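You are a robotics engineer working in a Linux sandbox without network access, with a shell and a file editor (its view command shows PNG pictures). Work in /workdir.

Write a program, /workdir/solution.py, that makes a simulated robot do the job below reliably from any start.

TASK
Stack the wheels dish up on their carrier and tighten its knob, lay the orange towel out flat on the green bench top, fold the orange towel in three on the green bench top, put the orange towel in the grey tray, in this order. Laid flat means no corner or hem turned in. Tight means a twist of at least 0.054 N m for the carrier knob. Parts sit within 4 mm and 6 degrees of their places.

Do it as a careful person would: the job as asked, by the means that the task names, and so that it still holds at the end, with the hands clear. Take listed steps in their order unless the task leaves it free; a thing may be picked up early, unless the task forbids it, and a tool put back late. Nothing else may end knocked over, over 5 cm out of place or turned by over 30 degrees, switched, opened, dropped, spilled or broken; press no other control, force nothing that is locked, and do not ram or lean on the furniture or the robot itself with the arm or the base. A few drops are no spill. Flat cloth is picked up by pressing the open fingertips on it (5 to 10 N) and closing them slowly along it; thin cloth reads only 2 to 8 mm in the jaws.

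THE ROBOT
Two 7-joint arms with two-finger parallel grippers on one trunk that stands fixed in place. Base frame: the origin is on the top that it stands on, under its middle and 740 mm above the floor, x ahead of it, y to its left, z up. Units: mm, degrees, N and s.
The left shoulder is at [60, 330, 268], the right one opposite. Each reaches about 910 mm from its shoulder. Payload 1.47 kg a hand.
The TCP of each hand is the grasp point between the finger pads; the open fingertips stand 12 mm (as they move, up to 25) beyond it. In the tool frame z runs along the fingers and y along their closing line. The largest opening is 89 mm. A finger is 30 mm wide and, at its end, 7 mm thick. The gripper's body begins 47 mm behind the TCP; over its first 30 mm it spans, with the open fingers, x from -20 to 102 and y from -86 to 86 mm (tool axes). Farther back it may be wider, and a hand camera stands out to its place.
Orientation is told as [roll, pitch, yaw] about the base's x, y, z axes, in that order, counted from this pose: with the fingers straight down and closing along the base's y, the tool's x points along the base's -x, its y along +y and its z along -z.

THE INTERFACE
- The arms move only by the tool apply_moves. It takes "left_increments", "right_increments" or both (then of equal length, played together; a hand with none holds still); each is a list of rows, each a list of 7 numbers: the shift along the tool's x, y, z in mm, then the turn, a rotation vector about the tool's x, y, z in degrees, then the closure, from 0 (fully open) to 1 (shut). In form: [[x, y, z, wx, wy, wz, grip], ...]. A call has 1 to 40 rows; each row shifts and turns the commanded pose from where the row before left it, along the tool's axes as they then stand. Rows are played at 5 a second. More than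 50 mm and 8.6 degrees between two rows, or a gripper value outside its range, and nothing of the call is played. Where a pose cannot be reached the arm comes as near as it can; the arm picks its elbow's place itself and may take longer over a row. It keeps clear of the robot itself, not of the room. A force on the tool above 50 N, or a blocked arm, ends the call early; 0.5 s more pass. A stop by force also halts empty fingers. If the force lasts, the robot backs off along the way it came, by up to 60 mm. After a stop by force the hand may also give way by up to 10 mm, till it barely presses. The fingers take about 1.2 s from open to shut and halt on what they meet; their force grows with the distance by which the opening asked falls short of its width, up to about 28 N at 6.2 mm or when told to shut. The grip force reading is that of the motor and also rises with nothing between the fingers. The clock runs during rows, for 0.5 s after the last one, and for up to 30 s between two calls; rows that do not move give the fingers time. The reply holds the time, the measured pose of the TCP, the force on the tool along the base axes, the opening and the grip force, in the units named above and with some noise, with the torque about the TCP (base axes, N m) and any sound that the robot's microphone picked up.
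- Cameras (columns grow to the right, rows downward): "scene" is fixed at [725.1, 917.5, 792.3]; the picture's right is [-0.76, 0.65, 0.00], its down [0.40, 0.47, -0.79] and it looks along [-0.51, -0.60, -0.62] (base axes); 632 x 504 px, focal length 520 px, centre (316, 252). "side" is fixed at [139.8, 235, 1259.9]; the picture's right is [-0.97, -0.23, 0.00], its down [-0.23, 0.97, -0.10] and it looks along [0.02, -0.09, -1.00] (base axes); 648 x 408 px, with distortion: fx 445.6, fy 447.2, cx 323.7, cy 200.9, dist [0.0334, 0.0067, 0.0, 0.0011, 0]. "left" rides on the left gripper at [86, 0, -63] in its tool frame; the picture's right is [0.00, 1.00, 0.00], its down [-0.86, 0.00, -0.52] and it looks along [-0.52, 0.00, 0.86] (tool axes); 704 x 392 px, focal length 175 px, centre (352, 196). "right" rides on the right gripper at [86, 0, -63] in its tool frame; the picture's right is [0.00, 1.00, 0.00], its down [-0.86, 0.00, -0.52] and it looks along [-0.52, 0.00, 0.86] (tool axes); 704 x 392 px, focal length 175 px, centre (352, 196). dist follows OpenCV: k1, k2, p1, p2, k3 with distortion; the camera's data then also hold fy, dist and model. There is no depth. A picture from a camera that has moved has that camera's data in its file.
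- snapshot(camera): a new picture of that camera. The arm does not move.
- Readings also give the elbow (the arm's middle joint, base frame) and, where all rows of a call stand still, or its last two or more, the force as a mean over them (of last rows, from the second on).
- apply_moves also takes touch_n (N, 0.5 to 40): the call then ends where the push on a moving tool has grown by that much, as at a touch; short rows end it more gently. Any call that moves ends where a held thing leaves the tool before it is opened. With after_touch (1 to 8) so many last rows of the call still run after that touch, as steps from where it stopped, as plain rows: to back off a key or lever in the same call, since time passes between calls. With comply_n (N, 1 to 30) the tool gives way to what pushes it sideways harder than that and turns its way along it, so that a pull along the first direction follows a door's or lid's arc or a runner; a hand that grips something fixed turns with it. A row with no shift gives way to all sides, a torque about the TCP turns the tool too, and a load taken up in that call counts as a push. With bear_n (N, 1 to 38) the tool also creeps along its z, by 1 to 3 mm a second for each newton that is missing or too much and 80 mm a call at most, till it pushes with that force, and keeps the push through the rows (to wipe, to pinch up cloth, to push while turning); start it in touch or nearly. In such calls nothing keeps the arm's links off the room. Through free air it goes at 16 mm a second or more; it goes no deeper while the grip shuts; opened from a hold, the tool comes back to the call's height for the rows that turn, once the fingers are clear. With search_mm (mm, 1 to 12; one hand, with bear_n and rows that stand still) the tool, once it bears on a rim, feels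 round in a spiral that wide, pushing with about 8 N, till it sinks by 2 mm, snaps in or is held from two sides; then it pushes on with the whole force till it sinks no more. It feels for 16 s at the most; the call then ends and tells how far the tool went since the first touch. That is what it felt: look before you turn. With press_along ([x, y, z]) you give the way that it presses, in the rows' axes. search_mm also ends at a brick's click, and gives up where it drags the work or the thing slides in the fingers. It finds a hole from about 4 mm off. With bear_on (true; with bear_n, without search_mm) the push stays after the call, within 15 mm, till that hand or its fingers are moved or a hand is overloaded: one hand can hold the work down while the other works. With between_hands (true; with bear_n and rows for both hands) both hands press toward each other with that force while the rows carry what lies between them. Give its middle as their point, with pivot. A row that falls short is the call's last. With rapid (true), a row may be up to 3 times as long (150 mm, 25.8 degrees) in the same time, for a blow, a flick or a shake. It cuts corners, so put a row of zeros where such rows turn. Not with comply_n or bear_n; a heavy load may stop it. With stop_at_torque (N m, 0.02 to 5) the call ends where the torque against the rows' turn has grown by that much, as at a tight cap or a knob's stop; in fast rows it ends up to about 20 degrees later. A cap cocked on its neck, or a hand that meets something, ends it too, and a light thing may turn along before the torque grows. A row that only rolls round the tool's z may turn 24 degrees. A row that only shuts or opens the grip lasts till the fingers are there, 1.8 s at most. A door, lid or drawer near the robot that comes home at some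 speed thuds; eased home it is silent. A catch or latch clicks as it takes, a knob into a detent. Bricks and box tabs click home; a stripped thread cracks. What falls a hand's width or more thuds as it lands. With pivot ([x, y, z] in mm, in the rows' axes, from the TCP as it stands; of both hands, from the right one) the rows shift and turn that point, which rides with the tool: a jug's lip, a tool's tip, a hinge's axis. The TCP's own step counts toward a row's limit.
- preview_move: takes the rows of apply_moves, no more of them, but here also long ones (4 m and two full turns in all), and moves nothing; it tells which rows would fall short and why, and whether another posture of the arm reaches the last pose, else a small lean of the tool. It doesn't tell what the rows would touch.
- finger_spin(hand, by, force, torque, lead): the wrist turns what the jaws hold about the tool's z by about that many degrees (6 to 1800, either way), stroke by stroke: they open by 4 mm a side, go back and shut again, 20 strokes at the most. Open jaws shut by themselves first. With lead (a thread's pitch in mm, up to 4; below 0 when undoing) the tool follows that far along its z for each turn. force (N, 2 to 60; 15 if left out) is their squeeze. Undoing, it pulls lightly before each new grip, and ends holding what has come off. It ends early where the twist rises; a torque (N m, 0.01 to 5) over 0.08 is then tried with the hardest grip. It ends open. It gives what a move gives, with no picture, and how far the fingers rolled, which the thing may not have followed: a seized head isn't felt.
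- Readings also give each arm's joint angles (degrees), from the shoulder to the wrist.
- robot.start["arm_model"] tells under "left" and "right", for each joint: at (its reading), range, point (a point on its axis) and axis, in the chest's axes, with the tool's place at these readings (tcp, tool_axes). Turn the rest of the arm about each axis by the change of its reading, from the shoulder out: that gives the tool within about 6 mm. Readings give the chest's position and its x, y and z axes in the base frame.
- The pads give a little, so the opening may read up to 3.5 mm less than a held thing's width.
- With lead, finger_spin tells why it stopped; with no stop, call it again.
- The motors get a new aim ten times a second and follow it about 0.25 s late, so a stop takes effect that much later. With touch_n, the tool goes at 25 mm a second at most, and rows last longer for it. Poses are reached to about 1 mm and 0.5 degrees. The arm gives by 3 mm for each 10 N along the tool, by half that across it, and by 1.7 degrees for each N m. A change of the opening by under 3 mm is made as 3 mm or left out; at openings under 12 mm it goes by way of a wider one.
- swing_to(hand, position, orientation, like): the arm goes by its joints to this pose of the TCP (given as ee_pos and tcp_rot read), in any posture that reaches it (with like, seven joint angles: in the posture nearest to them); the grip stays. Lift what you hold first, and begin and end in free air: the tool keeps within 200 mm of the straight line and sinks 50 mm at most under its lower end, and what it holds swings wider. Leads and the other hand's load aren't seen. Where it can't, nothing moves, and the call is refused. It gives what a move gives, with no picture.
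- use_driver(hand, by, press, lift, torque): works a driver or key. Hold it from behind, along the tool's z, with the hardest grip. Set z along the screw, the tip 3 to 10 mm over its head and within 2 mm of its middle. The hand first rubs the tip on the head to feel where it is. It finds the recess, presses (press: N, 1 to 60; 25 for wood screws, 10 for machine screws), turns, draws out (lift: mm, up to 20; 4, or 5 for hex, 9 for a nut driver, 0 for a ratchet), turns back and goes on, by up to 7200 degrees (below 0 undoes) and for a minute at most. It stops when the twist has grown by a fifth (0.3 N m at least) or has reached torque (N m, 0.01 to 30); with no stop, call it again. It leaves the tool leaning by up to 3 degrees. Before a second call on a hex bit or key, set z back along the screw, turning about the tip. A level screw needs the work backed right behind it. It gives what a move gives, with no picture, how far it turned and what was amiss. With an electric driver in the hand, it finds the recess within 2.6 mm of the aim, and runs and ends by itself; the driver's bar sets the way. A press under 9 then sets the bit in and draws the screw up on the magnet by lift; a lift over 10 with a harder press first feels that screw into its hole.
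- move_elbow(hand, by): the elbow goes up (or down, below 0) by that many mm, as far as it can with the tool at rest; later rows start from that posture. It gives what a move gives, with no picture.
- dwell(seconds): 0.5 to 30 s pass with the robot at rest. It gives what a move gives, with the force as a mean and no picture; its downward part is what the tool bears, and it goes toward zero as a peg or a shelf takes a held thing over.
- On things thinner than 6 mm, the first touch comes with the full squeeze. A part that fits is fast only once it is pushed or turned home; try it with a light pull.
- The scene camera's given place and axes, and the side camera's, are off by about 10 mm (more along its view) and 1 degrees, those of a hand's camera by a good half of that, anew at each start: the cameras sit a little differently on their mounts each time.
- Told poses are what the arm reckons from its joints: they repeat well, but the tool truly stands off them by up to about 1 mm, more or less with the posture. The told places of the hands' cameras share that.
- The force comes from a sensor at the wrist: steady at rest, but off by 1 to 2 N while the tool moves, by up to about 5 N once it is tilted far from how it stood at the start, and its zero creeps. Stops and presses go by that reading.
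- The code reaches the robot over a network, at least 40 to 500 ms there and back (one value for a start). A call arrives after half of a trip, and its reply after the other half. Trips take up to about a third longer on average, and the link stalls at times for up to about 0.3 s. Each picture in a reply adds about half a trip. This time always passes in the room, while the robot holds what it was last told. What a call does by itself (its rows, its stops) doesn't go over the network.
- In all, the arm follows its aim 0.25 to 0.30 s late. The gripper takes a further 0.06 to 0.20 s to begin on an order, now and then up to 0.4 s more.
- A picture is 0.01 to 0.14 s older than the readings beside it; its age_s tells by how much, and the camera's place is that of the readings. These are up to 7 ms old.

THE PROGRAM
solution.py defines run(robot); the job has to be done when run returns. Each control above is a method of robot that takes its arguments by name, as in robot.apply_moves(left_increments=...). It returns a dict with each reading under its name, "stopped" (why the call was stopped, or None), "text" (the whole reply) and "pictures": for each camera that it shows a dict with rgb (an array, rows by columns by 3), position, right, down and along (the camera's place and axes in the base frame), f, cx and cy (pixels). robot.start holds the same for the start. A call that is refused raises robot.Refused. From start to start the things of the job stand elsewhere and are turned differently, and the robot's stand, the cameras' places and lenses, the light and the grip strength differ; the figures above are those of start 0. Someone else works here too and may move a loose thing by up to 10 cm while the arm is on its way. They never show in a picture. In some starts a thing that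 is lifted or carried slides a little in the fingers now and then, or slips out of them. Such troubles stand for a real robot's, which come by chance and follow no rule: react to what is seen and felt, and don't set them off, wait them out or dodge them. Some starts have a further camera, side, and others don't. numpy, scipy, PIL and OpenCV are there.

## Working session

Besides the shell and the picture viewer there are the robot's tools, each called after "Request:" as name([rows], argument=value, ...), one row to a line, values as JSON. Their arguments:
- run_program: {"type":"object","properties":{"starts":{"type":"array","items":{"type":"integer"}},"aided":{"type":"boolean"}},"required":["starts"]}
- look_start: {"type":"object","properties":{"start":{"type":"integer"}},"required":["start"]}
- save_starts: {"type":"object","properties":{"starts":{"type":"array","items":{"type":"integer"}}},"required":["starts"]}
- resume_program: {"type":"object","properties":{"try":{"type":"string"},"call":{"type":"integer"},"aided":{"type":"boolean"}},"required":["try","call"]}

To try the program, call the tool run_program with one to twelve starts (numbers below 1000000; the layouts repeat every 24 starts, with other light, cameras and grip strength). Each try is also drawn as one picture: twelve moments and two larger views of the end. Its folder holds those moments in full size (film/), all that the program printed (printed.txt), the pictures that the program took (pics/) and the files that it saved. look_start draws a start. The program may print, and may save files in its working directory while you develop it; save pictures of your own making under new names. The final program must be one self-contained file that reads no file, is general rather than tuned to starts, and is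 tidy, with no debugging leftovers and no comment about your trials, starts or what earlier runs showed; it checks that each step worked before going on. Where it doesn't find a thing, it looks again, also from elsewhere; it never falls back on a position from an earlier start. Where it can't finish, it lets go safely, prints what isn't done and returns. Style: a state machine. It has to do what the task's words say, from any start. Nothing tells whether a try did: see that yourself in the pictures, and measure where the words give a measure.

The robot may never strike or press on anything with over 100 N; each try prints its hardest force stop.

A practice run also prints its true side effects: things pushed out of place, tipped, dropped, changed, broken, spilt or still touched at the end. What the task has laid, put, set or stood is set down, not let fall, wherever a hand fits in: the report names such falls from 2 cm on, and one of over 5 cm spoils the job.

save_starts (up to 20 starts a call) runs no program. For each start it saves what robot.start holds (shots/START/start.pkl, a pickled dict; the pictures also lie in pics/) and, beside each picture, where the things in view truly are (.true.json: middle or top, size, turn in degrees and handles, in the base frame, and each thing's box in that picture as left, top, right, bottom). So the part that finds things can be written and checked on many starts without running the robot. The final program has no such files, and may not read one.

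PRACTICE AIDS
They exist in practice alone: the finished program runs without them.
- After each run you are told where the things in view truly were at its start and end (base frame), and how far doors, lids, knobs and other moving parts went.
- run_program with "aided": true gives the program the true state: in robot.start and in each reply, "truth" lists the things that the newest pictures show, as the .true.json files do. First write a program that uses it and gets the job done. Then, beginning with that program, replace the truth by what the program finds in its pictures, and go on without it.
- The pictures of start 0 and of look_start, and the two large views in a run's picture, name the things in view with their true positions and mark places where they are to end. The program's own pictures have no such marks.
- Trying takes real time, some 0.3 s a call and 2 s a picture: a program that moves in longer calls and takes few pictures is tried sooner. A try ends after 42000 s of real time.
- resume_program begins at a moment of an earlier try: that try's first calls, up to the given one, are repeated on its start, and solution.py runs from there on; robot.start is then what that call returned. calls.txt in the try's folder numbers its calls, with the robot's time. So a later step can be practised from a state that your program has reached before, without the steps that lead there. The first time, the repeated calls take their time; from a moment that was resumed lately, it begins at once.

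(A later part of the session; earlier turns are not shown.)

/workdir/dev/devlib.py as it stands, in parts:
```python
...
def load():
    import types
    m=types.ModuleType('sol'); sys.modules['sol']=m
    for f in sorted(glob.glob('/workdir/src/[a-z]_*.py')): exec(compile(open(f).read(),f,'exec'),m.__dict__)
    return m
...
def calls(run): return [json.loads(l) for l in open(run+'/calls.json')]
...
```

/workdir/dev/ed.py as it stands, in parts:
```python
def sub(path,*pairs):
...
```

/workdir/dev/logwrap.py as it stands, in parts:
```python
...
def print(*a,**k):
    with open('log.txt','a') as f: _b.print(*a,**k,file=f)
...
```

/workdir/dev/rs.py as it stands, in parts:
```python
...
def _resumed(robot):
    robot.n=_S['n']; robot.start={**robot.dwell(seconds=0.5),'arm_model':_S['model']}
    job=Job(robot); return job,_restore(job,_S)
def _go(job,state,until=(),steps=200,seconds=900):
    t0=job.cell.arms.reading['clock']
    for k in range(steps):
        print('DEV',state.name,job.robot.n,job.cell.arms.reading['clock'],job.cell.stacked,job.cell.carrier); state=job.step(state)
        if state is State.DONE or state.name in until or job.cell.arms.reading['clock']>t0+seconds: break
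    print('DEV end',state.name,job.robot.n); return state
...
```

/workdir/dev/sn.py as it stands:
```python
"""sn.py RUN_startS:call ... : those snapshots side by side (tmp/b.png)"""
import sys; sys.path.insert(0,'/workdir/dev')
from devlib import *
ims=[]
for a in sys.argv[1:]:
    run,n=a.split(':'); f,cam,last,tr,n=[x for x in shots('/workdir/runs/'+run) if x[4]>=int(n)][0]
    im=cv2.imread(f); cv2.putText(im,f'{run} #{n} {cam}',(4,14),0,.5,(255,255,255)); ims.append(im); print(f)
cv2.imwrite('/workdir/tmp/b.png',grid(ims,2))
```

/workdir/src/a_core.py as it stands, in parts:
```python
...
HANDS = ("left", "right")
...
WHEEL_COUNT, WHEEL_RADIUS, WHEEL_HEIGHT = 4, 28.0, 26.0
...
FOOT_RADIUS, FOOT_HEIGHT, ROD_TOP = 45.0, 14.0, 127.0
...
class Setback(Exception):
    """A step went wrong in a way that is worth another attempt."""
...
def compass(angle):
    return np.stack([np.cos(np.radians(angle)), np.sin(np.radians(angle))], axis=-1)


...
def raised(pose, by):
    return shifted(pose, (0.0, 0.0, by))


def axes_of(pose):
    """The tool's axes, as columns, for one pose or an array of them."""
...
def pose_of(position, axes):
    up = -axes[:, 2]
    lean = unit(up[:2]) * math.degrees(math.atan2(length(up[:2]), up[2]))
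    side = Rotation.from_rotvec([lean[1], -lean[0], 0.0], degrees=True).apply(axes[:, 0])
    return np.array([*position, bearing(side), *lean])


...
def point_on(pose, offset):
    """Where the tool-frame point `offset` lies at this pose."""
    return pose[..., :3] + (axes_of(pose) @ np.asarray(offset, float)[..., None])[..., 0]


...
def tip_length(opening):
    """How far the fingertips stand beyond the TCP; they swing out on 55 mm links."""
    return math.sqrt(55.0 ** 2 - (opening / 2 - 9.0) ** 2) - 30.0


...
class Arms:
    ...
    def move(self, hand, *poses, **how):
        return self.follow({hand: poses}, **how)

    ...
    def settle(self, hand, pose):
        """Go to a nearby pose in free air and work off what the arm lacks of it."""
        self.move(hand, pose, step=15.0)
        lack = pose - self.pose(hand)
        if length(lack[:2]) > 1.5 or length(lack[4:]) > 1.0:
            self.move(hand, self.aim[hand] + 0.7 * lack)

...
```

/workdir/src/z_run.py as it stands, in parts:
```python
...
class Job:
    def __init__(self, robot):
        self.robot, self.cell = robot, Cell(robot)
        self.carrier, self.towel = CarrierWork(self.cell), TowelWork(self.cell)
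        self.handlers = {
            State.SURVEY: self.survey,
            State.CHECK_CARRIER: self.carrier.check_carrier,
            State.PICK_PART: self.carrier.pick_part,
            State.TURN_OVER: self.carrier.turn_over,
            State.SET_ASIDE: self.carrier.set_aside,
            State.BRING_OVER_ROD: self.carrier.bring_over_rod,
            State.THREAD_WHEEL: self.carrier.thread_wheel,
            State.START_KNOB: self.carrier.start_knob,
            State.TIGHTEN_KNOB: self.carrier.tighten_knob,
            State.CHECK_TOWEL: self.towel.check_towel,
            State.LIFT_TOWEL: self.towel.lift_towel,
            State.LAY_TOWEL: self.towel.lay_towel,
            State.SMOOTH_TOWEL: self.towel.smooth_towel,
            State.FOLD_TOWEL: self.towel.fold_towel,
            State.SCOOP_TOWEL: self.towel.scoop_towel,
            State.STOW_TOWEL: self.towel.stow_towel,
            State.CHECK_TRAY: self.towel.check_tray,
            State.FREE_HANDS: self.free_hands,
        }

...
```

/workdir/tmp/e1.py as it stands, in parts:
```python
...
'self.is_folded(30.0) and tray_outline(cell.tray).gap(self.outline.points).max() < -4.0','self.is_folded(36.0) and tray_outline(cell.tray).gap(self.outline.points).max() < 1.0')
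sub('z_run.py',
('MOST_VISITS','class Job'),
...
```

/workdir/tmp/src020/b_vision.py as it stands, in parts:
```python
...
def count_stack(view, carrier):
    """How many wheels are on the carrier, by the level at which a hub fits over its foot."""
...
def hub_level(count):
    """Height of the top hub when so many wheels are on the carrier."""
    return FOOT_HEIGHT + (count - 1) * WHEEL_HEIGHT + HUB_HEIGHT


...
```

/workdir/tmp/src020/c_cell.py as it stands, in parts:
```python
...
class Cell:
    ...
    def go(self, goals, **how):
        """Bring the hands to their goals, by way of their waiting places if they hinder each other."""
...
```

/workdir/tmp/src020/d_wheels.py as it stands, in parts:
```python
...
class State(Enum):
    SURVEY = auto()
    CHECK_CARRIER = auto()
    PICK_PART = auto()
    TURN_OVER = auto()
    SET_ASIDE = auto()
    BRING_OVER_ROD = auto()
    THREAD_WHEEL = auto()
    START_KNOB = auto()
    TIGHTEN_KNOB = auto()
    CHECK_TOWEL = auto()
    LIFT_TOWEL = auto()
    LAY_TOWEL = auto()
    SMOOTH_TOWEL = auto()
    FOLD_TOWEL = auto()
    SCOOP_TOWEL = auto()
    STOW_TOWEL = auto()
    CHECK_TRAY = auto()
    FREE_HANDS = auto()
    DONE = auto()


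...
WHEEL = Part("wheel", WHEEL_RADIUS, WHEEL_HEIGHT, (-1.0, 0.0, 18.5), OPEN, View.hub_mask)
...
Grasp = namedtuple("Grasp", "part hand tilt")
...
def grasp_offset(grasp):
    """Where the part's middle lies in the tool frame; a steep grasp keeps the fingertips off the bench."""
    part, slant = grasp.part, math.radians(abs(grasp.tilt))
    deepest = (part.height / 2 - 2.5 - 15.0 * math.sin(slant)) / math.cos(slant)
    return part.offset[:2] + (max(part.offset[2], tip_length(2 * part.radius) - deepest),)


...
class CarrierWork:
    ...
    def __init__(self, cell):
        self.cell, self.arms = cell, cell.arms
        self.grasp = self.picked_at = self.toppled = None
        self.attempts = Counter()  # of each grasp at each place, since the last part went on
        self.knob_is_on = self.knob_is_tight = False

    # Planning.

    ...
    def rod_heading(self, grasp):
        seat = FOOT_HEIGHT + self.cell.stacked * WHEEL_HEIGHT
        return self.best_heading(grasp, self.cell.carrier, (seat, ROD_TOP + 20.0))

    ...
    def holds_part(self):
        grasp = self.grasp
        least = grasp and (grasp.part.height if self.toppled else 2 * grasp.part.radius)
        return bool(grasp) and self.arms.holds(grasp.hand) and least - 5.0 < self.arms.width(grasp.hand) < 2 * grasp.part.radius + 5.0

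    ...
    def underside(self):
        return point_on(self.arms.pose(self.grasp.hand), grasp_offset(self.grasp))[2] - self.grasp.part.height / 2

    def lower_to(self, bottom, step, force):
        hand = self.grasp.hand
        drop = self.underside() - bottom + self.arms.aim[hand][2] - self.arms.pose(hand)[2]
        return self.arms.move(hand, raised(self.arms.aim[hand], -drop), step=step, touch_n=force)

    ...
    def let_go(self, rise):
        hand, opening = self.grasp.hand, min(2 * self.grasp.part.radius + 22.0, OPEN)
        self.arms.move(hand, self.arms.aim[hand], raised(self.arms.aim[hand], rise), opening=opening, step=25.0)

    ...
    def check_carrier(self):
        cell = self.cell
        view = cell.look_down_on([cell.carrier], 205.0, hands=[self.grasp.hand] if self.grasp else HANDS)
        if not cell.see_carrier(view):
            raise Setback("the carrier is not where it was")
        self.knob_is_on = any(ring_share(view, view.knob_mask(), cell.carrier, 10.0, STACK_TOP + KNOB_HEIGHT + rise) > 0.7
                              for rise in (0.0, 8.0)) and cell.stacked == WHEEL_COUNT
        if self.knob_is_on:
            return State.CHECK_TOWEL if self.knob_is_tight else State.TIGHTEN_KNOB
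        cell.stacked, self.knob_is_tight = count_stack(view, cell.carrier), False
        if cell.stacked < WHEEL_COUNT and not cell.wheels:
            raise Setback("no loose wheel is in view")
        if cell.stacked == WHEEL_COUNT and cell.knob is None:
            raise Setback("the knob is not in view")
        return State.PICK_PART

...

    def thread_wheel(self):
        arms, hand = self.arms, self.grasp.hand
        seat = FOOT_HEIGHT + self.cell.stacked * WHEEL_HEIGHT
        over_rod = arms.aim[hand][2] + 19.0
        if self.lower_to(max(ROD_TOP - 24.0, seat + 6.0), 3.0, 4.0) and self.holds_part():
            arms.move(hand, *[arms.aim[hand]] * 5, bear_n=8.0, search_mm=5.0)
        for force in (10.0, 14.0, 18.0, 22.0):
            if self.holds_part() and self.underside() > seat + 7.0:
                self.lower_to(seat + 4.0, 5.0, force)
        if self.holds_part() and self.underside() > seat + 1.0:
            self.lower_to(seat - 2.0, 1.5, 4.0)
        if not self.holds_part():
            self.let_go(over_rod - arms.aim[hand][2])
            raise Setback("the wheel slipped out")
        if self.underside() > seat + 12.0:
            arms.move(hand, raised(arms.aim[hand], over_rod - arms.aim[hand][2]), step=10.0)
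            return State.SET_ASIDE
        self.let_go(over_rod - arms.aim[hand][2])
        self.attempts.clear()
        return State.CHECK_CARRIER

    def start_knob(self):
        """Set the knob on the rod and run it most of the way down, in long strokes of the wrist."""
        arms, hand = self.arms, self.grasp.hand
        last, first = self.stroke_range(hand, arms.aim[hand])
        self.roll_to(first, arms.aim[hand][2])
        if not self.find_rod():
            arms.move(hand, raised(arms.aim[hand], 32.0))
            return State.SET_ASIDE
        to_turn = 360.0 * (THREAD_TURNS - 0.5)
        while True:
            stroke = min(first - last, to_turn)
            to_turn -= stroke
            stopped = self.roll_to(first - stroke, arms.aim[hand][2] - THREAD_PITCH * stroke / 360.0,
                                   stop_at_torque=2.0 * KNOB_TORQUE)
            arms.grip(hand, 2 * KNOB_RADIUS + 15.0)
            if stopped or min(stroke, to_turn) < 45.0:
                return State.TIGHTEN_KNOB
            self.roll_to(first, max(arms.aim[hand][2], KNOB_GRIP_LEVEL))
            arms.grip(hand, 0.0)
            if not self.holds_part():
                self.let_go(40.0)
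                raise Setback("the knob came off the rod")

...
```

```bash
cd /workdir; python3 dev/show.py 020_start114 105 110 lrt | cut -c1-420; cat > tmp/t2.py <<'E'
import sys; sys.path.insert(0,'/workdir/dev')
from devlib import *
import re
from collections import Counter
N=Counter()
for run in sorted(glob.glob('/workdir/runs/01[6-9]*')+glob.glob('/workdir/runs/020*')):
    if not os.path.exists(run+'/log.txt'): continue
    st=[l.split() for l in open(run+'/log.txt') if re.match(r'DEV [A-Z_]+ \d',l)]; C={c['n']:c for c in calls(run)}
    for a,b in zip(st,st[1:]):
        if a[1]!='THREAD_WHEEL': continue
        cs=[C[n] for n in range(int(a[2])+1,int(b[2])+1) if n in C and C[n]['name']=='apply_moves']
        h='left' if 'left_increments' in cs[0]['kw'] else 'right'
        N['all']+=1
        if any('search_mm' in c['kw'] or c['kw'].get('touch_n',0)>10 for c in cs):
            print(run[-12:],a[2],'k',a[4],'tilt %.0f'%np.hypot(*cs[0]['r'][h+'_tcp_rot'][:2]),[('S' if 'search_mm' in c['kw'] else c['kw'].get('touch_n'),round(c['r'][h+'_ee_pos'][2])) for c in cs[:-1]],b[1])
print(N)
E
python3 tmp/t2.py
```

```text
105 snap camera=left [('carrier', '[248 305 64]', 0, 151.0), ('h wheel', '[248 305 27]', 0, 67.0), ('h wheel', '[248 305 79]', 0, 169.0), ('h wheel', '[248 305 53]', 0, 166.0), ('h wheel', '[249 305 163]', 0, -32.0), ('er knob', '[154 419 9]', 0, -125.0)] 
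106 t=183 apply_ left=2 |l [255.9 308.0 161.8] [0 -22 -158] w55.4 F[0.1 0.0 -0.6] Tz0.0 g20  
107 t=185 apply_ left=10 touch_n=4.0 |l [256.4 307.9 137.6] [0 -22 -158] w55.4 F[0.2 0.1 -0.7] Tz-0.02 g19 stopped in row 10 (left hand): the force on the tool changed by as muc 
108 t=192 apply_ left=5 bear_n=8.0 search_mm=5.0 |l [249.3 304.5 116.8] [0 -22 -158] w58.7 F[0.5 -0.1 0.0] Tz-0.02 g19 stopped in row 5 (left hand): it sank and bears again, or is held from the left tool went since the first touch: [-4.0, -2.4, -8.2]
109 t=194 apply_ left=4 |l [248.7 304.2 181.5] [0 -22 -157] w77.9 F[0.2 0.0 -0.2] Tz-0.01 g0  
110 t=195 apply_ left=4 rapid=True |l [357.4 289.8 205.2] [-0 -0 -158] w77.9 F[-0.1 0.0 0.2] Tz0.0 g0  
016_start100 62 k 0 tilt 22 [(4.0, 141), ('S', 92), (10.0, 78), (14.0, 78), (18.0, 78), (22.0, 78), (4.0, 78)] SET_ASIDE
016_start100 104 k 1 tilt 22 [(4.0, 142), ('S', 92), (10.0, 78), (14.0, 78), (18.0, 77), (4.0, 78)] CHECK_CARRIER
016_start102 55 k 0 tilt 22 [(4.0, 132), (10.0, 123), (14.0, 47), (4.0, 43)] CHECK_CARRIER
016_start113 79 k 2 tilt 11 [(4.0, 137), ('S', 98), (None, 99)] CHECK_CARRIER
016_start113 98 k 3 tilt 22 [(4.0, 138), ('S', 122)] CHECK_CARRIER
016_start114 108 k 0 tilt 22 [(4.0, 135), ('S', 76), (10.0, 48), (4.0, 46)] CHECK_CARRIER
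016_start114 126 k 1 tilt 22 [(4.0, 153), ('S', 142), (10.0, 71)] CHECK_CARRIER
016_start114 143 k 2 tilt 22 [(4.0, 136), ('S', 123), (10.0, 100), (4.0, 96)] CHECK_CARRIER
/016_start96 38 k 0 tilt 22 [(4.0, 136), ('S', 124), (10.0, 124), (14.0, 125), (18.0, 125), (22.0, 123), (4.0, 123)] SET_ASIDE
/016_start96 62 k 0 tilt 22 [(4.0, 138), ('S', 76), (10.0, 47), (4.0, 46)] CHECK_CARRIER
/016_start97 70 k 2 tilt 0 [(4.0, 135), (10.0, 126), (14.0, 102), (4.0, 98)] CHECK_CARRIER
/016_start97 88 k 3 tilt 11 [(4.0, 137), ('S', 123)] CHECK_CARRIER
/016_start98 69 k 2 tilt 11 [(4.0, 134), (10.0, 126), (14.0, 126), (18.0, 126), (22.0, 126), (4.0, 97)] CHECK_CARRIER
/016_start99 41 k 0 tilt 22 [(4.0, 136), ('S', 125), (10.0, 125), (14.0, 125), (18.0, 126), (22.0, 124), (4.0, 122)] SET_ASIDE
/016_start99 97 k 2 tilt 0 [(4.0, 138), ('S', 98)] CHECK_CARRIER
017_start100 85 k 3 tilt 22 [(4.0, 137), ('S', 122)] CHECK_CARRIER
017_start102 38 k 0 tilt 22 [(4.0, 144), ('S', 90), (10.0, 78), (14.0, 78), (18.0, 78), (22.0, 78), (4.0, 78)] SET_ASIDE
017_start102 62 k 0 tilt 22 [(4.0, 136), ('S', 74), (10.0, 47), (4.0, 44)] CHECK_CARRIER
017_start107 37 k 0 tilt 22 [(4.0, 135), ('S', 80), (10.0, 48), (4.0, 44)] CHECK_CARRIER
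017_start107 78 k 0 tilt 22 [(4.0, 138), ('S', 75), (10.0, 71), (14.0, 71), (18.0, 70), (22.0, 69), (4.0, 65)] SET_ASIDE
017_start107 118 k 2 tilt 0 [(4.0, 135), (10.0, 126), (14.0, 102), (4.0, 98)] CHECK_CARRIER
017_start108 39 k 0 tilt 22 [(4.0, 132), (10.0, 124), (14.0, 48), (4.0, 47)] CHECK_CARRIER
017_start113 126 k 2 tilt 11 [(4.0, 138), ('S', 97), (None, 161)] CHECK_CARRIER
017_start113 147 k 3 tilt 22 [(4.0, 136), ('S', 125), (4.0, 125)] CHECK_CARRIER
017_start115 55 k 1 tilt 22 [(4.0, 137), ('S', 76), (4.0, 71)] CHECK_CARRIER
017_start115 110 k 2 tilt 0 [(4.0, 143), ('S', 97)] CHECK_CARRIER
017_start115 128 k 3 tilt 22 [(4.0, 136), ('S', 124), (4.0, 123)] CHECK_CARRIER
s/017_start7 75 k 1 tilt 23 [(4.0, 136), ('S', 75), (4.0, 72)] CHECK_CARRIER
/017_start98 36 k 0 tilt 22 [(4.0, 136), ('S', 124), (10.0, 124), (14.0, 124), (18.0, 124), (22.0, 49), (4.0, 47)] CHECK_CARRIER
/017_start98 56 k 1 tilt 22 [(4.0, 132), (10.0, 122), (14.0, 74), (4.0, 69)] CHECK_CARRIER
019_start101 79 k 0 tilt 22 [(4.0, 136), ('S', 76), (10.0, 47), (4.0, 44)] CHECK_CARRIER
019_start101 98 k 1 tilt 22 [(4.0, 136), ('S', 75), (4.0, 70)] CHECK_CARRIER
019_start101 115 k 2 tilt 11 [(4.0, 138), ('S', 98), (4.0, 98)] CHECK_CARRIER
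019_start102 87 k 0 tilt 22 [(4.0, 133), (10.0, 124), (14.0, 48), (4.0, 44)] CHECK_CARRIER
019_start102 120 k 2 tilt 0 [(4.0, 139), ('S', 98)] CHECK_CARRIER
019_start107 166 k 0 tilt 22 [(4.0, 132), (10.0, 68), (14.0, 66), (18.0, 66), (22.0, 65), (4.0, 65)] SET_ASIDE
019_start107 189 k 0 tilt 22 [(4.0, 133), (10.0, 70), (14.0, 70), (18.0, 70), (22.0, 69), (4.0, 69)] SET_ASIDE
019_start107 212 k 0 tilt 22 [(4.0, 132), (10.0, 70), (14.0, 70), (18.0, 69), (22.0, 68), (4.0, 67)] SET_ASIDE
019_start107 253 k 0 tilt 22 [(4.0, 131), (10.0, 123), (14.0, 69), (18.0, 68), (22.0, 68), (4.0, 68)] SET_ASIDE
019_start107 276 k 0 tilt 22 [(4.0, 132), (10.0, 70), (14.0, 70), (18.0, 69), (22.0, 66), (4.0, 66)] SET_ASIDE
019_start107 299 k 0 tilt 22 [(4.0, 133), (10.0, 70), (14.0, 70), (18.0, 69), (22.0, 67), (4.0, 65)] SET_ASIDE
019_start107 324 k 0 tilt 22 [(4.0, 133), (10.0, 70), (14.0, 70), (18.0, 69), (22.0, 69), (4.0, 68)] SET_ASIDE
019_start108 80 k 0 tilt 22 [(4.0, 136), ('S', 72), (10.0, 47), (4.0, 45)] CHECK_CARRIER
019_start110 78 k 0 tilt 22 [(4.0, 136), ('S', 76), (10.0, 48), (4.0, 45)] CHECK_CARRIER
019_start110 114 k 2 tilt 0 [(4.0, 137), ('S', 97)] CHECK_CARRIER
019_start111 97 k 1 tilt 22 [(4.0, 137), ('S', 72), (4.0, 71)] CHECK_CARRIER
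019_start111 113 k 2 tilt 11 [(4.0, 134), (10.0, 125), (14.0, 102), (4.0, 96)] CHECK_CARRIER
019_start111 131 k 3 tilt 22 [(4.0, 135), ('S', 122)] CHECK_CARRIER
019_start115 77 k 0 tilt 22 [(4.0, 136), ('S', 74), (10.0, 48), (4.0, 46)] CHECK_CARRIER
019_start115 95 k 1 tilt 22 [(4.0, 133), (10.0, 123), (14.0, 74), (4.0, 69)] CHECK_CARRIER
019_start115 132 k 2 tilt 0 [(4.0, 138), ('S', 98)] CHECK_CARRIER
019_start115 150 k 3 tilt 22 [(4.0, 141), ('S', 128), (4.0, 128)] CHECK_CARRIER
/019_start96 83 k 0 tilt 22 [(4.0, 132), (10.0, 124), (14.0, 48), (4.0, 48)] CHECK_CARRIER
/019_start96 100 k 1 tilt 22 [(4.0, 136), ('S', 75), (4.0, 73)] CHECK_CARRIER
/019_start96 149 k 2 tilt 0 [(4.0, 135), (10.0, 126), (14.0, 126), (18.0, 126), (22.0, 125), (4.0, 96)] CHECK_CARRIER
/019_start97 81 k 0 tilt 22 [(4.0, 138), ('S', 77), (10.0, 47), (4.0, 45)] CHECK_CARRIER
/019_start97 100 k 1 tilt 22 [(4.0, 136), ('S', 76), (4.0, 73)] CHECK_CARRIER
/019_start97 119 k 2 tilt 0 [(4.0, 135), (10.0, 126), (14.0, 125), (18.0, 102), (4.0, 97)] CHECK_CARRIER
/019_start97 137 k 3 tilt 0 [(4.0, 138), ('S', 123)] CHECK_CARRIER
/019_start99 184 k 2 tilt 0 [(4.0, 135), (10.0, 126), (14.0, 101), (4.0, 98)] CHECK_CARRIER
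020_start104 40 k 0 tilt 22 [(4.0, 134), (10.0, 124), (14.0, 49), (4.0, 44)] CHECK_CARRIER
020_start104 97 k 2 tilt 0 [(4.0, 135), (10.0, 126), (14.0, 102), (4.0, 98)] CHECK_CARRIER
020_start110 38 k 0 tilt 22 [(4.0, 134), ('S', 74), (10.0, 48), (4.0, 44)] CHECK_CARRIER
020_start112 75 k 2 tilt 0 [(4.0, 134), (10.0, 125), (14.0, 126), (18.0, 102), (4.0, 97)] CHECK_CARRIER
020_start112 93 k 3 tilt 22 [(4.0, 136), ('S', 125), (4.0, 124)] CHECK_CARRIER
020_start114 56 k 0 tilt 22 [(4.0, 136), ('S', 74), (10.0, 47), (4.0, 44)] CHECK_CARRIER
020_start114 91 k 2 tilt 22 [(4.0, 135), ('S', 95)] CHECK_CARRIER
020_start114 106 k 3 tilt 22 [(4.0, 138), ('S', 117)] CHECK_CARRIER
020_start115 139 k 3 tilt 22 [(4.0, 137), ('S', 125), (4.0, 124)] CHECK_CARRIER
020_start121 86 k 3 tilt 11 [(4.0, 137), ('S', 124)] CHECK_CARRIER
020_start124 52 k 1 tilt 22 [(4.0, 136), ('S', 76), (4.0, 70)] CHECK_CARRIER
020_start124 86 k 3 tilt 0 [(4.0, 138), ('S', 124)] CHECK_CARRIER
Counter({'all': 201})
```

```bash
cd /workdir; python3 - <<'E'
import sys; sys.path.insert(0,'/workdir/dev')
from ed import sub
sub('d_wheels.py',
'''    THREAD_WHEEL = auto()
''','''    THREAD_WHEEL = auto()
    PRESS_STACK = auto()
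''',
'''        self.knob_is_on = self.knob_is_tight = False

''','''        self.stack_was_pressed = self.knob_is_on = self.knob_is_tight = False

''',
'''        cell.stacked, self.knob_is_tight = count_stack(view, cell.carrier), False
''','''        count = count_stack(view, cell.carrier)
        if count < cell.stacked and not self.stack_was_pressed:
            return State.PRESS_STACK
        cell.stacked, self.knob_is_tight = count, False
''',
('    def thread_wheel(self):','    def start_knob(self):'),
'''    def thread_wheel(self):
        """Lower the wheel down the rod; feel for the way where it catches, and push only with the rod in its bore."""
        arms, hand = self.arms, self.grasp.hand
        seat = FOOT_HEIGHT + self.cell.stacked * WHEEL_HEIGHT
        over_rod, in_bore = arms.aim[hand][2] + 19.0, ROD_TOP - 10.0
        if self.lower_to(max(ROD_TOP - 24.0, seat + 6.0), 3.0, 4.0) and self.holds_part():
            down = -axes_of(arms.aim[hand])[2]
            arms.move(hand, *[arms.aim[hand]] * 5, bear_n=8.0, search_mm=5.0, press_along=down.tolist())
        for force in (10.0, 14.0, 18.0, 22.0):
            if self.holds_part() and seat + 7.0 < self.underside() < in_bore:
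                self.lower_to(seat + 4.0, 5.0, force)
        if self.holds_part() and seat + 1.0 < self.underside() < in_bore:
            self.lower_to(seat - 2.0, 1.5, 4.0)
        was_held = self.holds_part()
        if was_held and self.underside() > seat + 12.0:
            arms.move(hand, raised(arms.aim[hand], over_rod - arms.aim[hand][2]), step=10.0)
            return State.SET_ASIDE
        self.cell.stacked += int(self.underside() < in_bore)
        self.stack_was_pressed = False
        self.let_go(over_rod - arms.aim[hand][2])
        if not was_held:
            raise Setback("the wheel slipped out")
        self.attempts.clear()
        return State.CHECK_CARRIER

    def press_stack(self):
        """Push a wheel that hangs askew on the rod down, with a fingertip on either side of the rod."""
        cell, arms, opening = self.cell, self.arms, 30.0
        self.stack_was_pressed = True
        (_, heading), hand = max((self.rod_heading(Grasp(WHEEL, hand, 0.0)), hand) for hand in HANDS)
        over = np.array([*cell.carrier, ROD_TOP + 50.0, heading, 0.0, 0.0])
        cell.go({hand: over}, opening=opening)
        arms.settle(hand, over)
        lowest = max(hub_level(cell.stacked) + tip_length(opening) - 1.0, ROD_TOP - 38.0)
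        arms.move(hand, raised(arms.aim[hand], lowest - over[2]), step=3.0, touch_n=12.0)
        arms.move(hand, over, step=25.0)
        return State.CHECK_CARRIER

''')
sub('z_run.py','''            State.START_KNOB''','''            State.PRESS_STACK: self.carrier.press_stack,
            State.START_KNOB''')
E
python3 - <<'E'
import sys; sys.path.insert(0,'/workdir/dev')
from devlib import *
S=load()
p=np.array([0,0,0,30,15.,-16]); A=S.axes_of(p); print(A@(-A[2]))
E
cat > tmp/xp.py <<'E'
def _run(robot):
    job,state=_resumed(robot); job.carrier.stack_was_pressed=False
    if robot.n==109: job.cell.stacked=4
    _go(job,state,until=("START_KNOB","FREE_HANDS"),seconds=80)
E
python3 dev/rs.py 020_start114 109 tmp/xp.py
```

```text
[ 0. -0. -1.]
2368 solution.py
CHECK_CARRIER
```

Request:
resume_program(try="020_start114", call=109, aided=true)

```text
start 114: the program ran to its end; ended at 276 s after 41 calls; force stops 0; side effects: rw knob is still touched; picture: runs/021_start114/film.png
truly, at the start (base frame, mm): wheel carrier middle [250.0, 306.0, 64.0], turned 151.0 degrees; dish wheel middle [448.0, 383.0, 13.0], turned 97.0 degrees; dish wheel middle [445.0, 555.0, 13.0], turned 169.0 degrees; dish wheel middle [417.0, 466.0, 13.0], turned -106.0 degrees; dish wheel middle [151.0, 604.0, 13.0], turned -32.0 degrees; carrier knob middle [154.0, 419.0, 9.0], turned -125.0 degrees; orange towel middle [357.0, 130.0, 13.0], its own corners [[251.0, 24.0, 1.0], [254.0, 136.0, 1.0], [518.0, 213.0, 1.0], [425.0, 101.0, 26.0]], 42% lying open; green bench top top [180.0, 180.0, 0.0], turned 90.0 degrees; grey tray top [265.0, -128.0, 4.0], turned 94.0 degrees; grey tray middle [265.0, -128.0, 13.0], turned 94.0 degrees
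truly, at the end (base frame, mm): wheel carrier middle [247.0, 307.0, 64.0], turned 152.0 degrees; dish wheel middle [248.0, 307.0, 27.0], turned 102.0 degrees; dish wheel middle [247.0, 308.0, 79.0], turned -121.0 degrees; dish wheel middle [247.0, 307.0, 53.0], turned -147.0 degrees; dish wheel middle [248.0, 305.0, 111.0], turned -28.0 degrees; carrier knob middle [246.0, 304.0, 163.0], turned -121.0 degrees; orange towel middle [357.0, 129.0, 13.0], its own corners [[251.0, 24.0, 1.0], [254.0, 136.0, 1.0], [518.0, 213.0, 1.0], [425.0, 101.0, 26.0]], 42% lying open; green bench top top [180.0, 180.0, 0.0], turned 90.0 degrees; grey tray top [265.0, -128.0, 4.0], turned 94.0 degrees
```

```bash
cd /workdir; cat runs/021_start114/log.txt | cut -c1-120; python3 dev/show.py 021_start114 110 122 lrt | cut -c1-330
```

```text
DEV CHECK_CARRIER 110 194.7 3 [248.63146875 305.09476185]
DEV PRESS_STACK 112 196.1 3 [246.80028904 306.72405917]
DEV make way left 12
DEV CHECK_CARRIER 118 210.8 3 [246.80028904 306.72405917]
DEV unwind left -79
DEV PICK_PART 122 220.9 4 [247.0992171  306.85804353]
DEV bore [-1.1  0.3] 0.44
DEV SET_ASIDE 129 228.2 4 [247.0992171  306.85804353]
DEV CHECK_CARRIER 133 239.2 4 [247.0992171  306.85804353]
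DEV PICK_PART 136 242.4 4 [246.67367505 306.82296903]
DEV bore [-0.7  0. ] 0.35
DEV BRING_OVER_ROD 145 254.4 4 [246.67367505 306.82296903]
DEV slid 5.618669776696113 [356.99818437 246.84740447]
DEV end SET_ASIDE 150
110 t=195 dwell seconds=0.5 |l [248.7 304.0 181.0] [0 -22 -158] w77.9 F[0.0 0.1 -0.5] Tz-0.01 g0 |r [358.1 -640.1 240.3] [-0 -0 134] w88.8 F[0.1 0.1 0.4] Tz0.0 g0  
111 t=196 apply_ left=4 rapid=True |l [356.8 290.0 205.4] [0 0 -158] w77.9 F[-0.2 0.1 -0.2] Tz-0.01 g0  
112 snap camera=left [('carrier', '[247 307 64]', 0, 152.0), ('h wheel', '[248 307 27]', 0, 101.0), ('h wheel', '[247 308 79]', 1, -122.0), ('h wheel', '[247 307 53]', 1, -147.0), ('h wheel', '[248 305 111]', 15, -28.0), ('er knob', '[154 419 9]', 0, -125.0)] 
113 t=199 apply_ left=8 rapid=True |l [357.9 640.0 240.0] [-0 -0 -134] w29.7 F[0.1 -0.1 -0.1] Tz-0.01 g0  
114 t=200 swing_ hand=left position=[219.039366646436, 766.9570686654474, 240.0] orientation=[0.0, 0.0, -109.99999999999997] like=[12.102638230401197, 0.0, -82.1026382304012, 117.0, 0.0, 63.0, 0.0] |l [219.1 767.3 239.7] [0 -0 -110] w29.7 F[0.1 -0.1 -0.2] Tz-0.02 g0 |r [358.3 -639.9 240.2] [-0 -0 134] w88.8 F[0.1 0.0 0.3] Tz0.0 
115 t=206 apply_ right=24 rapid=True |r [246.5 306.3 182.5] [-0 -0 134] w30.0 F[-0.1 0.0 0.1] Tz0.0 g0  
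116 t=206 apply_ right=1 |r [246.6 306.3 182.6] [-0 -0 134] w30.0 F[-0.1 0.0 0.2] Tz0.0 g0  
117 t=210 apply_ right=21 touch_n=12.0 |r [247.2 306.4 153.2] [0 -0 134] w30.4 F[-0.8 -1.6 2.5] Tz0.0 g1 stopped in row 15 (right hand): the force on the tool changed by as mu 
118 t=211 apply_ right=1 |r [246.6 306.9 176.8] [-0 -0 134] w30.0 F[-0.1 -0.2 0.2] Tz0.0 g0  
119 t=216 apply_ right=24 rapid=True |r [357.0 -639.6 235.8] [-0 -0 134] w30.0 F[0.1 0.0 0.2] Tz-0.01 g0  
120 t=219 swing_ hand=left position=[358.7030992973688, 639.31611414562, 240.0] orientation=[0.0, 0.0, -133.99999999999997] like=[-46.0, 0.0, 0.0, 117.0, 0.0, 63.0, 0.0] |l [358.4 639.1 240.1] [0 0 -134] w29.7 F[-0.3 -0.3 -0.1] Tz-0.03 g0 |r [357.5 -639.5 235.9] [-0 -0 134] w30.0 F[0.2 0.0 0.2] Tz0.0 g0  
121 t=221 apply_ left=8 rapid=True |l [357.0 304.3 205.5] [0 0 -110] w29.7 F[-0.2 0.1 0.2] Tz-0.01 g0  
122 snap camera=left [('carrier', '[247 307 64]', 0, 152.0), ('h wheel', '[248 307 27]', 0, 102.0), ('h wheel', '[247 308 79]', 0, -121.0), ('h wheel', '[247 307 53]', 0, -147.0), ('h wheel', '[248 305 111]', 15, -28.0), ('er knob', '[154 419 9]', 0, -125.0)] 
```

```bash
cd /workdir; cat > tmp/t2.py <<'E'
import sys; sys.path.insert(0,'/workdir/dev')
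from devlib import *
import re
S=load(); R=[]
from scipy.spatial.transform import Rotation as Rot
for run in sorted(glob.glob('/workdir/runs/01[6-9]*')+glob.glob('/workdir/runs/020*')):
    if not os.path.exists(run+'/log.txt'): continue
    st=[l.split() for l in open(run+'/log.txt') if re.match(r'DEV [A-Z_]+ \d',l)]; C={c['n']:c for c in calls(run)}
    for a,b in zip(st,st[1:]):
        if a[1]!='THREAD_WHEEL' or b[1]!='CHECK_CARRIER': continue
        cs=[C[n] for n in range(int(a[2]),int(b[2])+1) if n in C and C[n]['name']=='apply_moves']
        h='left' if 'left_increments' in cs[-1]['kw'] else 'right'; r=cs[-2]['r']
        A=Rot.from_euler('xyz',r[h+'_tcp_rot'],degrees=True).as_matrix()*[-1,1,-1]; p=S.pose_of(r[h+'_ee_pos'],A)
        tilt=p[4:]@S.compass(p[3]); g=S.Grasp(S.WHEEL,h,tilt)
        u=S.point_on(p,S.grasp_offset(g))[2]-13-(14+26*int(a[4]))
        R.append((round(u,1),round(r[h+'_gripper_width']-cs[0]['r'][h+'_gripper_width'],1),run[-9:],a[2],a[4],round(tilt)))
R.sort(); print(len(R)); print(R[:12]); print(R[-8:]); R.sort(key=lambda r:-abs(r[1])); print(R[:8])
E
python3 tmp/t2.py | sed 's/np.float64//g'; python3 dev/sn.py 021_start114:122 021_start114:112
```

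```text
188
[((-5.0), 3.3, '_start114', '106', '3', 22), ((-2.4), 0.0, '_start108', '72', '2', 11), ((-1.5), 0.0, '_start100', '144', '2', 0), ((-1.4), 0.0, '16_start9', '73', '1', 22), ((-1.3), 0.0, '16_start9', '89', '2', 0), ((-1.2), 0.0, '16_start9', '105', '3', 0), ((-1.2), 0.0, '_start114', '182', '3', 0), ((-1.2), 0.0, '_start114', '91', '2', 21), ((-1.1), 0.0, '_start110', '87', '3', 22), ((-1.0), 0.0, '6_start98', '36', '0', 22), ((-1.0), 0.0, '9_start96', '149', '2', 0), ((-1.0), 0.0, '_start111', '113', '2', 11)]
[((3.1), 0.0, '_start109', '37', '0', 22), ((3.2), 0.0, '7_start98', '36', '0', 22), ((3.5), 0.0, '9_start97', '100', '1', 21), ((4.1), 0.0, '9_start96', '83', '0', 22), ((4.8), 2.9, '7_start99', '61', '1', 22), ((6.1), 0.0, '_start115', '150', '3', 22), ((7.0), 0.0, '_start100', '104', '1', 16), ((63.9), 22.4, '_start113', '126', '2', 10)]
[((63.9), 22.4, '_start113', '126', '2', 10), ((2.2), 22.1, '_start113', '79', '2', 10), ((-5.0), 3.3, '_start114', '106', '3', 22), ((1.7), 3.0, '_start108', '55', '1', 22), ((4.8), 2.9, '7_start99', '61', '1', 22), ((0.2), -1.1, '_start113', '98', '3', 21), ((2.8), -1.0, '7_start99', '81', '2', 0), ((0.3), -0.7, '6_start99', '65', '0', 22)]
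/workdir/runs/021_start114/pics/150_left.png
/workdir/runs/021_start114/pics/138_left.png
```

View /workdir/tmp/b.png

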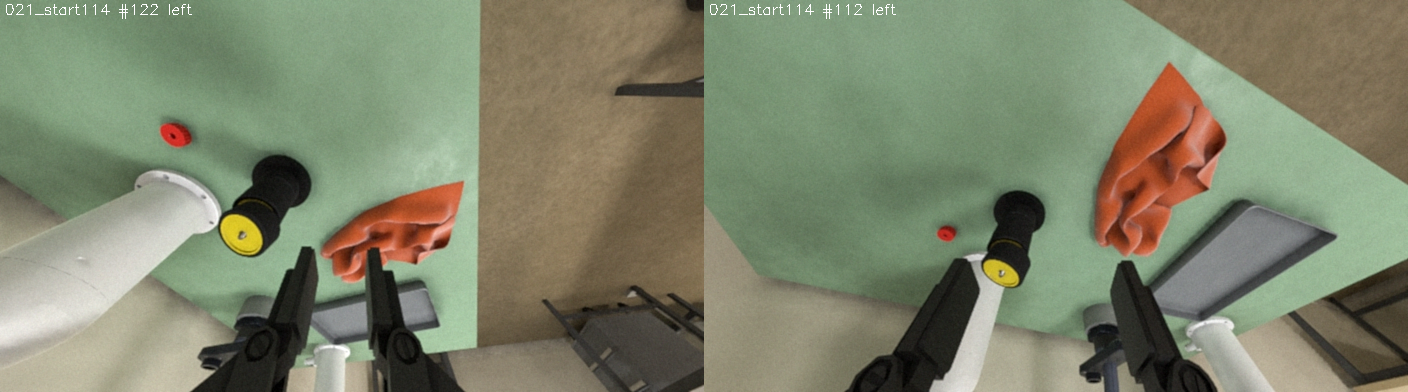

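```bash
cd /workdir; python3 - <<'E'
import sys; sys.path.insert(0,'/workdir/dev')
from ed import sub
sub('d_wheels.py',
'''    PRESS_STACK = auto()
''','',
'''self.stack_was_pressed = self.knob_is_on''','self.knob_is_on',
('        count = count_stack(view, cell.carrier)','        if cell.stacked < WHEEL_COUNT and not'),
'''        cell.stacked, self.knob_is_tight = count_stack(view, cell.carrier), False
''',
('        if self.holds_part() and seat + 1.0 < self.underside() < in_bore:','    def start_knob(self):'),
'''        if self.holds_part() and seat + 1.0 < self.underside() < in_bore:
            self.lower_to(seat - 4.5, 1.5, 4.0)
        if not self.holds_part():
            self.let_go(over_rod - arms.aim[hand][2])
            raise Setback("the wheel slipped out")
        print("DEV seat", round(self.underside() - seat, 1))
        if not seat - 3.5 < self.underside() < seat + 12.0:  # it has caught on the rod, or turned in the jaws
            arms.move(hand, raised(arms.aim[hand], over_rod - arms.aim[hand][2]), step=10.0)
            return State.SET_ASIDE
        self.let_go(over_rod - arms.aim[hand][2])
        self.attempts.clear()
        return State.CHECK_CARRIER

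''')
sub('z_run.py','''            State.PRESS_STACK: self.carrier.press_stack,
''','')
E
sed -i 's/self.lower_to(seat - 4.5, 1.5, 4.0)/self.lower_to(seat - 2.0, 1.5, 4.0)/' src/d_wheels.py
GO='{"until":["START_KNOB","FREE_HANDS","PICK_PART"],"seconds":80}' python3 dev/rs.py 020_start114 106
```

```text
2345 solution.py
THREAD_WHEEL
```

Request:
resume_program(try="020_start114", call=106, aided=true)

```text
start 114: the program ran to its end; ended at 193 s after 6 calls; force stops 0; side effects: none; picture: runs/022_start114/film.png
truly, at the start (base frame, mm): wheel carrier middle [250.0, 306.0, 64.0], turned 151.0 degrees; dish wheel middle [448.0, 383.0, 13.0], turned 97.0 degrees; dish wheel middle [445.0, 555.0, 13.0], turned 169.0 degrees; dish wheel middle [417.0, 466.0, 13.0], turned -106.0 degrees; dish wheel middle [151.0, 604.0, 13.0], turned -32.0 degrees; carrier knob middle [154.0, 419.0, 9.0], turned -125.0 degrees; orange towel middle [357.0, 130.0, 13.0], its own corners [[251.0, 24.0, 1.0], [254.0, 136.0, 1.0], [518.0, 213.0, 1.0], [425.0, 101.0, 26.0]], 42% lying open; green bench top top [180.0, 180.0, 0.0], turned 90.0 degrees; grey tray top [265.0, -128.0, 4.0], turned 94.0 degrees; grey tray middle [265.0, -128.0, 13.0], turned 94.0 degrees
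truly, at the end (base frame, mm): wheel carrier middle [248.0, 305.0, 64.0], turned 151.0 degrees; dish wheel middle [248.0, 305.0, 27.0], turned 67.0 degrees; dish wheel middle [248.0, 305.0, 79.0], turned 169.0 degrees; dish wheel middle [248.0, 305.0, 53.0], turned 166.0 degrees; dish wheel middle [249.0, 306.0, 105.0], turned -32.0 degrees; carrier knob middle [154.0, 419.0, 9.0], turned -125.0 degrees; orange towel middle [357.0, 130.0, 13.0], its own corners [[251.0, 24.0, 1.0], [254.0, 136.0, 1.0], [518.0, 213.0, 1.0], [425.0, 101.0, 26.0]], 42% lying open; green bench top top [180.0, 180.0, 0.0], turned 90.0 degrees; grey tray top [265.0, -128.0, 4.0], turned 94.0 degrees
```

```bash
cd /workdir; python3 dev/show.py 022_start114 107 112 l | cut -c1-200; cat dev/tale.py; python3 dev/tale.py 020 104 108 105 115 | cut -c1-1500
```

```text
107 t=184 dwell seconds=0.5 |l [255.8 307.9 162.1] [0 -22 -158] w55.4 F[0.2 0.0 -0.6] Tz-0.01 g19  
108 t=186 apply_ left=10 touch_n=4.0 |l [255.5 307.9 136.6] [0 -22 -158] w55.4 F[0.3 0.0 -0.6] Tz-0.01 g19 stopped in row 10 (left hand): the force on the tool changed by as muc 
109 t=189 apply_ left=5 bear_n=8.0 search_mm=5.0 press_along=[0.37298778257580883, 4.097134908199143e-17, 0.92783625389892] |l [254.9 308.1 122.0] [0 -22 -158] w55.4 F[-0.2 0.2 0.2] Tz-0.01 g19 stoppe
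110 t=191 apply_ left=4 |l [254.8 308.0 180.5] [0 -22 -158] w77.5 F[-0.2 0.0 -0.5] Tz0.0 g0  
111 t=192 apply_ left=3 rapid=True |l [357.4 290.2 204.8] [-0 -0 -157] w77.5 F[-0.2 -0.2 0.0] Tz-0.01 g0  
112 snap camera=left  
"""tale.py RUN starts: one compact line per towel cycle"""
import sys,re
for s in sys.argv[2:]:
    out=[];on=False
    for l in open(f'/workdir/runs/{sys.argv[1]}_start{s}/log.txt'):
        w=re.sub(r'[\[\],]',' ',l).split()
        if not w: continue
        if w[0]!='DEV': out.append('{'+l.strip()[:70]+'}'); continue
        k=w[1]
        if k=='CHECK_TOWEL' and not on: on=True; out.append('@%s'%w[3])
        if k=='LIFT_TOWEL': out.append('|#'+w[2])
        elif k=='outline' and on: out.append('%d'%float(w[7]))
        elif k=='widths': out.append(('' if len(w)==4 else 'one')+('miss' if min(map(float,w[2:]))<1.15 else ''))
        elif k=='site': out.append('s%d'%float(w[5]))
        elif k=='side' and w[2]=='flip': out.append('FLIP')
        elif k=='flat': out.append('(%d)'%round(float(w[4])))
        elif k=='drag': out.append('d%d'%float(w[3]))
        elif k=='FOLD_TOWEL': out.append('FOLD#'+w[2])
        elif k=='SCOOP_TOWEL': out.append('SC#'+w[2])
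        elif k=='scoop': out.append('w'+w[2])
        elif k=='shape': out.append('%dx%d'%(float(w[2]),float(w[3])))
        elif k=='STOW_TOWEL': out.append('STOW#'+w[2])
        elif k in('tray','carrier') and w[2]=='moved': out.append(k+'-moved')
    print(s,' '.join(filter(None,out)))
104 {BRING_OVER_ROD: stopped in row 11 (left hand): the held thing left the} @371.4 41 |#177 s170 80 |#205 s219 80 |#217 s178 81 |#235 s208 80 |#249 s172 79 |#269 s176 80 |#282 s181 80 |#297 one s0 50 |#307 s287 80 |#323 s204 89 (34) d45 92 (32) d45 {Not done: lay the towel out flat, fold the towel in three, put the tow}
108 {CHECK_CARRIER: no loose wheel is in view} {CHECK_CARRIER: the knob is not in view} @412.5 42 |#236 s187 63 |#257 s154 73 |#270 s181 74 |#285 s162 73 |#297 s184 74 |#308 s165 70 |#320 s127 71 |#335 s172 69 |#348 one s0 43 |#359 s263 72 {Not done: lay the towel out flat, fold the towel in three, put the tow}
105 @276.8 38 |#142 s193 89 (19) d45 92 (24) d25 93 (25) d45 93 (20) d45 94 (22) |#239 s241 97 (4) d45 98 (3) d45 99 (-2) FOLD#302 33 263x118 SC#316 w10.1 32 261x118 SC#329 w6.3 w5.9 STOW#339 270x136 35 {The job is done.}
115 {BRING_OVER_ROD: stopped in row 5 (left hand): the held thing left the } @444.8 39 |#195 s195 90 (17) d45 94 (20) d45 92 (20) d20 94 (20) d35 94 (21) |#317 s235 96 (7) d45 98 (-2) FOLD#363 34 276x125 SC#375 w3.6 {Not done: put the towel in the tray}
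```

```bash
cd /workdir; grep -n "^class Outline" -A125 src/b_vision.py
```

```text
327:class Outline:
328-    """The towel's outline in plan, counterclockwise, as one view shows it."""
329-
330-    STEP = 2.0
331-
332-    def __init__(self, view, near, z=2.0):
333-        grid = level_grid(near - 330.0, near + 330.0, 1.0, z)
334-        mask = (view.sample(view.warmth(), grid, -1.0) > 0.12).astype(np.uint8)
335-        loops = cv2.findContours(mask, cv2.RETR_EXTERNAL, cv2.CHAIN_APPROX_NONE)[0]
336-        loop = max(loops, key=cv2.contourArea, default=None)
337-        if loop is None or cv2.contourArea(loop) < 6000.0:
338-            raise Setback("the towel is not where it was")
339-        closed = np.concatenate([loop[:1, 0], loop[::-1, 0]]) + grid[0, 0, :2]
340-        run = np.concatenate([[0.0], np.cumsum(length(np.diff(closed, axis=0)))])
341-        points = np.stack([np.interp(np.arange(0.0, run[-1], self.STEP), run, axis) for axis in closed.T], -1)
342-        self.points = (np.roll(points, 1, 0) + 2 * points + np.roll(points, -1, 0)) / 4
343-        self.area = cv2.contourArea(loop)
344-        self.is_whole = view.shows(np.column_stack([points, np.full(len(points), z)])).all()
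345-        centre, sides, angle = cv2.minAreaRect(self.points.astype(np.float32))
346-        self.box = Oblong(np.array(centre), wrap(angle + 90.0 * (sides[1] > sides[0]), 180.0), max(sides), min(sides))
347-
348-    def depth(self, point):
349-        """How far inside the outline the point lies."""
350-        return cv2.pointPolygonTest(self.points.astype(np.float32), tuple(map(float, point[:2])), True)
351-
352-    def tip(self, way):
353-        """The point that lies farthest along the bearing."""
354-        return self.points[(self.points @ compass(way)).argmax()]
355-
356-    def bluntness(self, way):
357-        """How far the tip along this diagonal falls short of the square corner that its two sides would make."""
358-        near = self.points[length(self.points - self.tip(way)) < 60.0] - self.tip(way)
359-        return sum((near @ compass(way + turn)).max() for turn in (-45.0, 45.0)) / math.sqrt(2.0)
360-
361-    def hollow(self, one, two):
362-        """How far the outline falls short of the straight line between two of its points."""
363-        return max(-self.depth(point) for point in resampled([one, two], 25))
364-
365-    def is_still_in(self, view, near):
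366-        """Whether a later view shows this outline around the given point."""
367-        points = level_grid(near - 48.0, near + 49.0, 6.0, 2.0).reshape(-1, 3)
368-        depths = np.array([self.depth(point) for point in points])
369-        parallax = 8.0 if self.area > 0.85 * self.box.length * self.box.width else 18.0
370-        telling = view.shows(points) & (np.abs(depths) > parallax)
371-        cloth = view.sample(view.towel_mask(), points, 0.0) > 0.5
372-        return cloth[telling & (depths > 0)].sum() >= 0.75 * (telling & (depths > 0)).sum() and (
373-            cloth[telling & (depths < 0)].sum() <= 0.3 * (telling & (depths < 0)).sum())
374-
375-    def corners(self):
376-        """The tips of the outline; their merit is near 1 where they look like a corner of the cloth."""
377-        points = self.points
378-        turn = wrap(bearing(np.roll(points, -9, 0) - points) - bearing(points - np.roll(points, 9, 0)))
379-        peaks = (turn > 32.0) & (turn == np.max([np.roll(turn, by) for by in range(-8, 9)], axis=0))
380-        corners = []
381-        for index in np.flatnonzero(peaks):
382-            sides = [points[(index + way * np.arange(2, 46)) % len(points)] for way in (1, -1)]
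383-            arms = [unit(side[10] - side[1]) for side in sides]
384-            straight = [self.straight_run(side) for side in sides]
385-            angle = (bearing(arms[1]) - bearing(arms[0])) % 360.0
386-            merit = math.exp(-((angle - 88.0) / 26.0) ** 2) * (0.3 + 0.4 * min(straight) + 0.3 * max(straight))
387-            corners.append(Corner(points[index], compass(bearing(arms[0]) + angle / 2), angle, arms, merit, index))
388-        return corners
389-
390-    @staticmethod
391-    def straight_run(side):
392-        """The part of a stretch of outline that runs straight from its start."""
393-        for end in range(4, len(side)):
394-            if np.abs((side[:end] - side[0]) @ turned(unit(side[end] - side[0]), 90.0)).max() > 2.5:
395-                return end / len(side)
396-        return 1.0
397-
398-
399-class HandEye:
400-    """Works out how the hand cameras really sit, from hubs seen from several poses."""
401-
402-    SPREAD = np.array([6.0, 6.0, 8.0, 0.8, 0.8, 0.8])
403-
404-    def __init__(self):
405-        self.mount = {hand: np.zeros(6) for hand in HANDS}
406-        self.marks = {hand: [] for hand in HANDS}
407-        self.sightings = {hand: [] for hand in HANDS}
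408-
409-    def is_known(self, hand):
410-        return len(self.sightings[hand]) >= 2 * len(self.marks[hand]) + 2
411-
412-    def learn(self, hand, view, fits):
413-        marks = self.marks[hand]
414-        for fit in fits:
415-            if fit.share < 0.85:
416-                continue
417-            gate = (0.03 if self.is_known(hand) else 0.12) * length(at_height(fit.centre, 0) - view.position)
418-            gaps = [length(mark - fit.centre) for mark in marks] + [gate]
419-            index = int(np.argmin(gaps))
420-            if index == len(marks):
421-                marks.append(fit.centre)
422-            pixel = view.project(at_height(fit.centre, HUB_HEIGHT))
423-            self.sightings[hand].append((index, *told_place(view.picture), pixel))
424-        if len(self.sightings[hand]) > len(marks):
425-            self.solve(hand, view)
426-
427-    def solve(self, hand, lens):
428-        index, positions, axes, pixels = (np.array(column) for column in zip(*self.sightings[hand]))
429-
430-        def misses(unknowns):
431-            places, turns = mounted(positions, axes, unknowns[:6])
432-            hubs = np.column_stack([unknowns[6:].reshape(-1, 2)[index], np.full(len(index), HUB_HEIGHT)])
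433-            local = ((hubs - places)[:, None] @ turns)[:, 0]
434-            miss = (lens.middle + lens.focal * local[:, :2] / local[:, 2:] - pixels) / (0.25 + 40.0 / local[:, 2:])
435-            return np.concatenate([miss.ravel(), unknowns[:6] / self.SPREAD])
436-
437-        guess = np.concatenate([self.mount[hand], np.ravel(self.marks[hand])])
438-        answer = least_squares(misses, guess, loss="soft_l1", f_scale=2.0, max_nfev=25).x
439-        self.mount[hand], self.marks[hand] = answer[:6], list(answer[6:].reshape(-1, 2))
```

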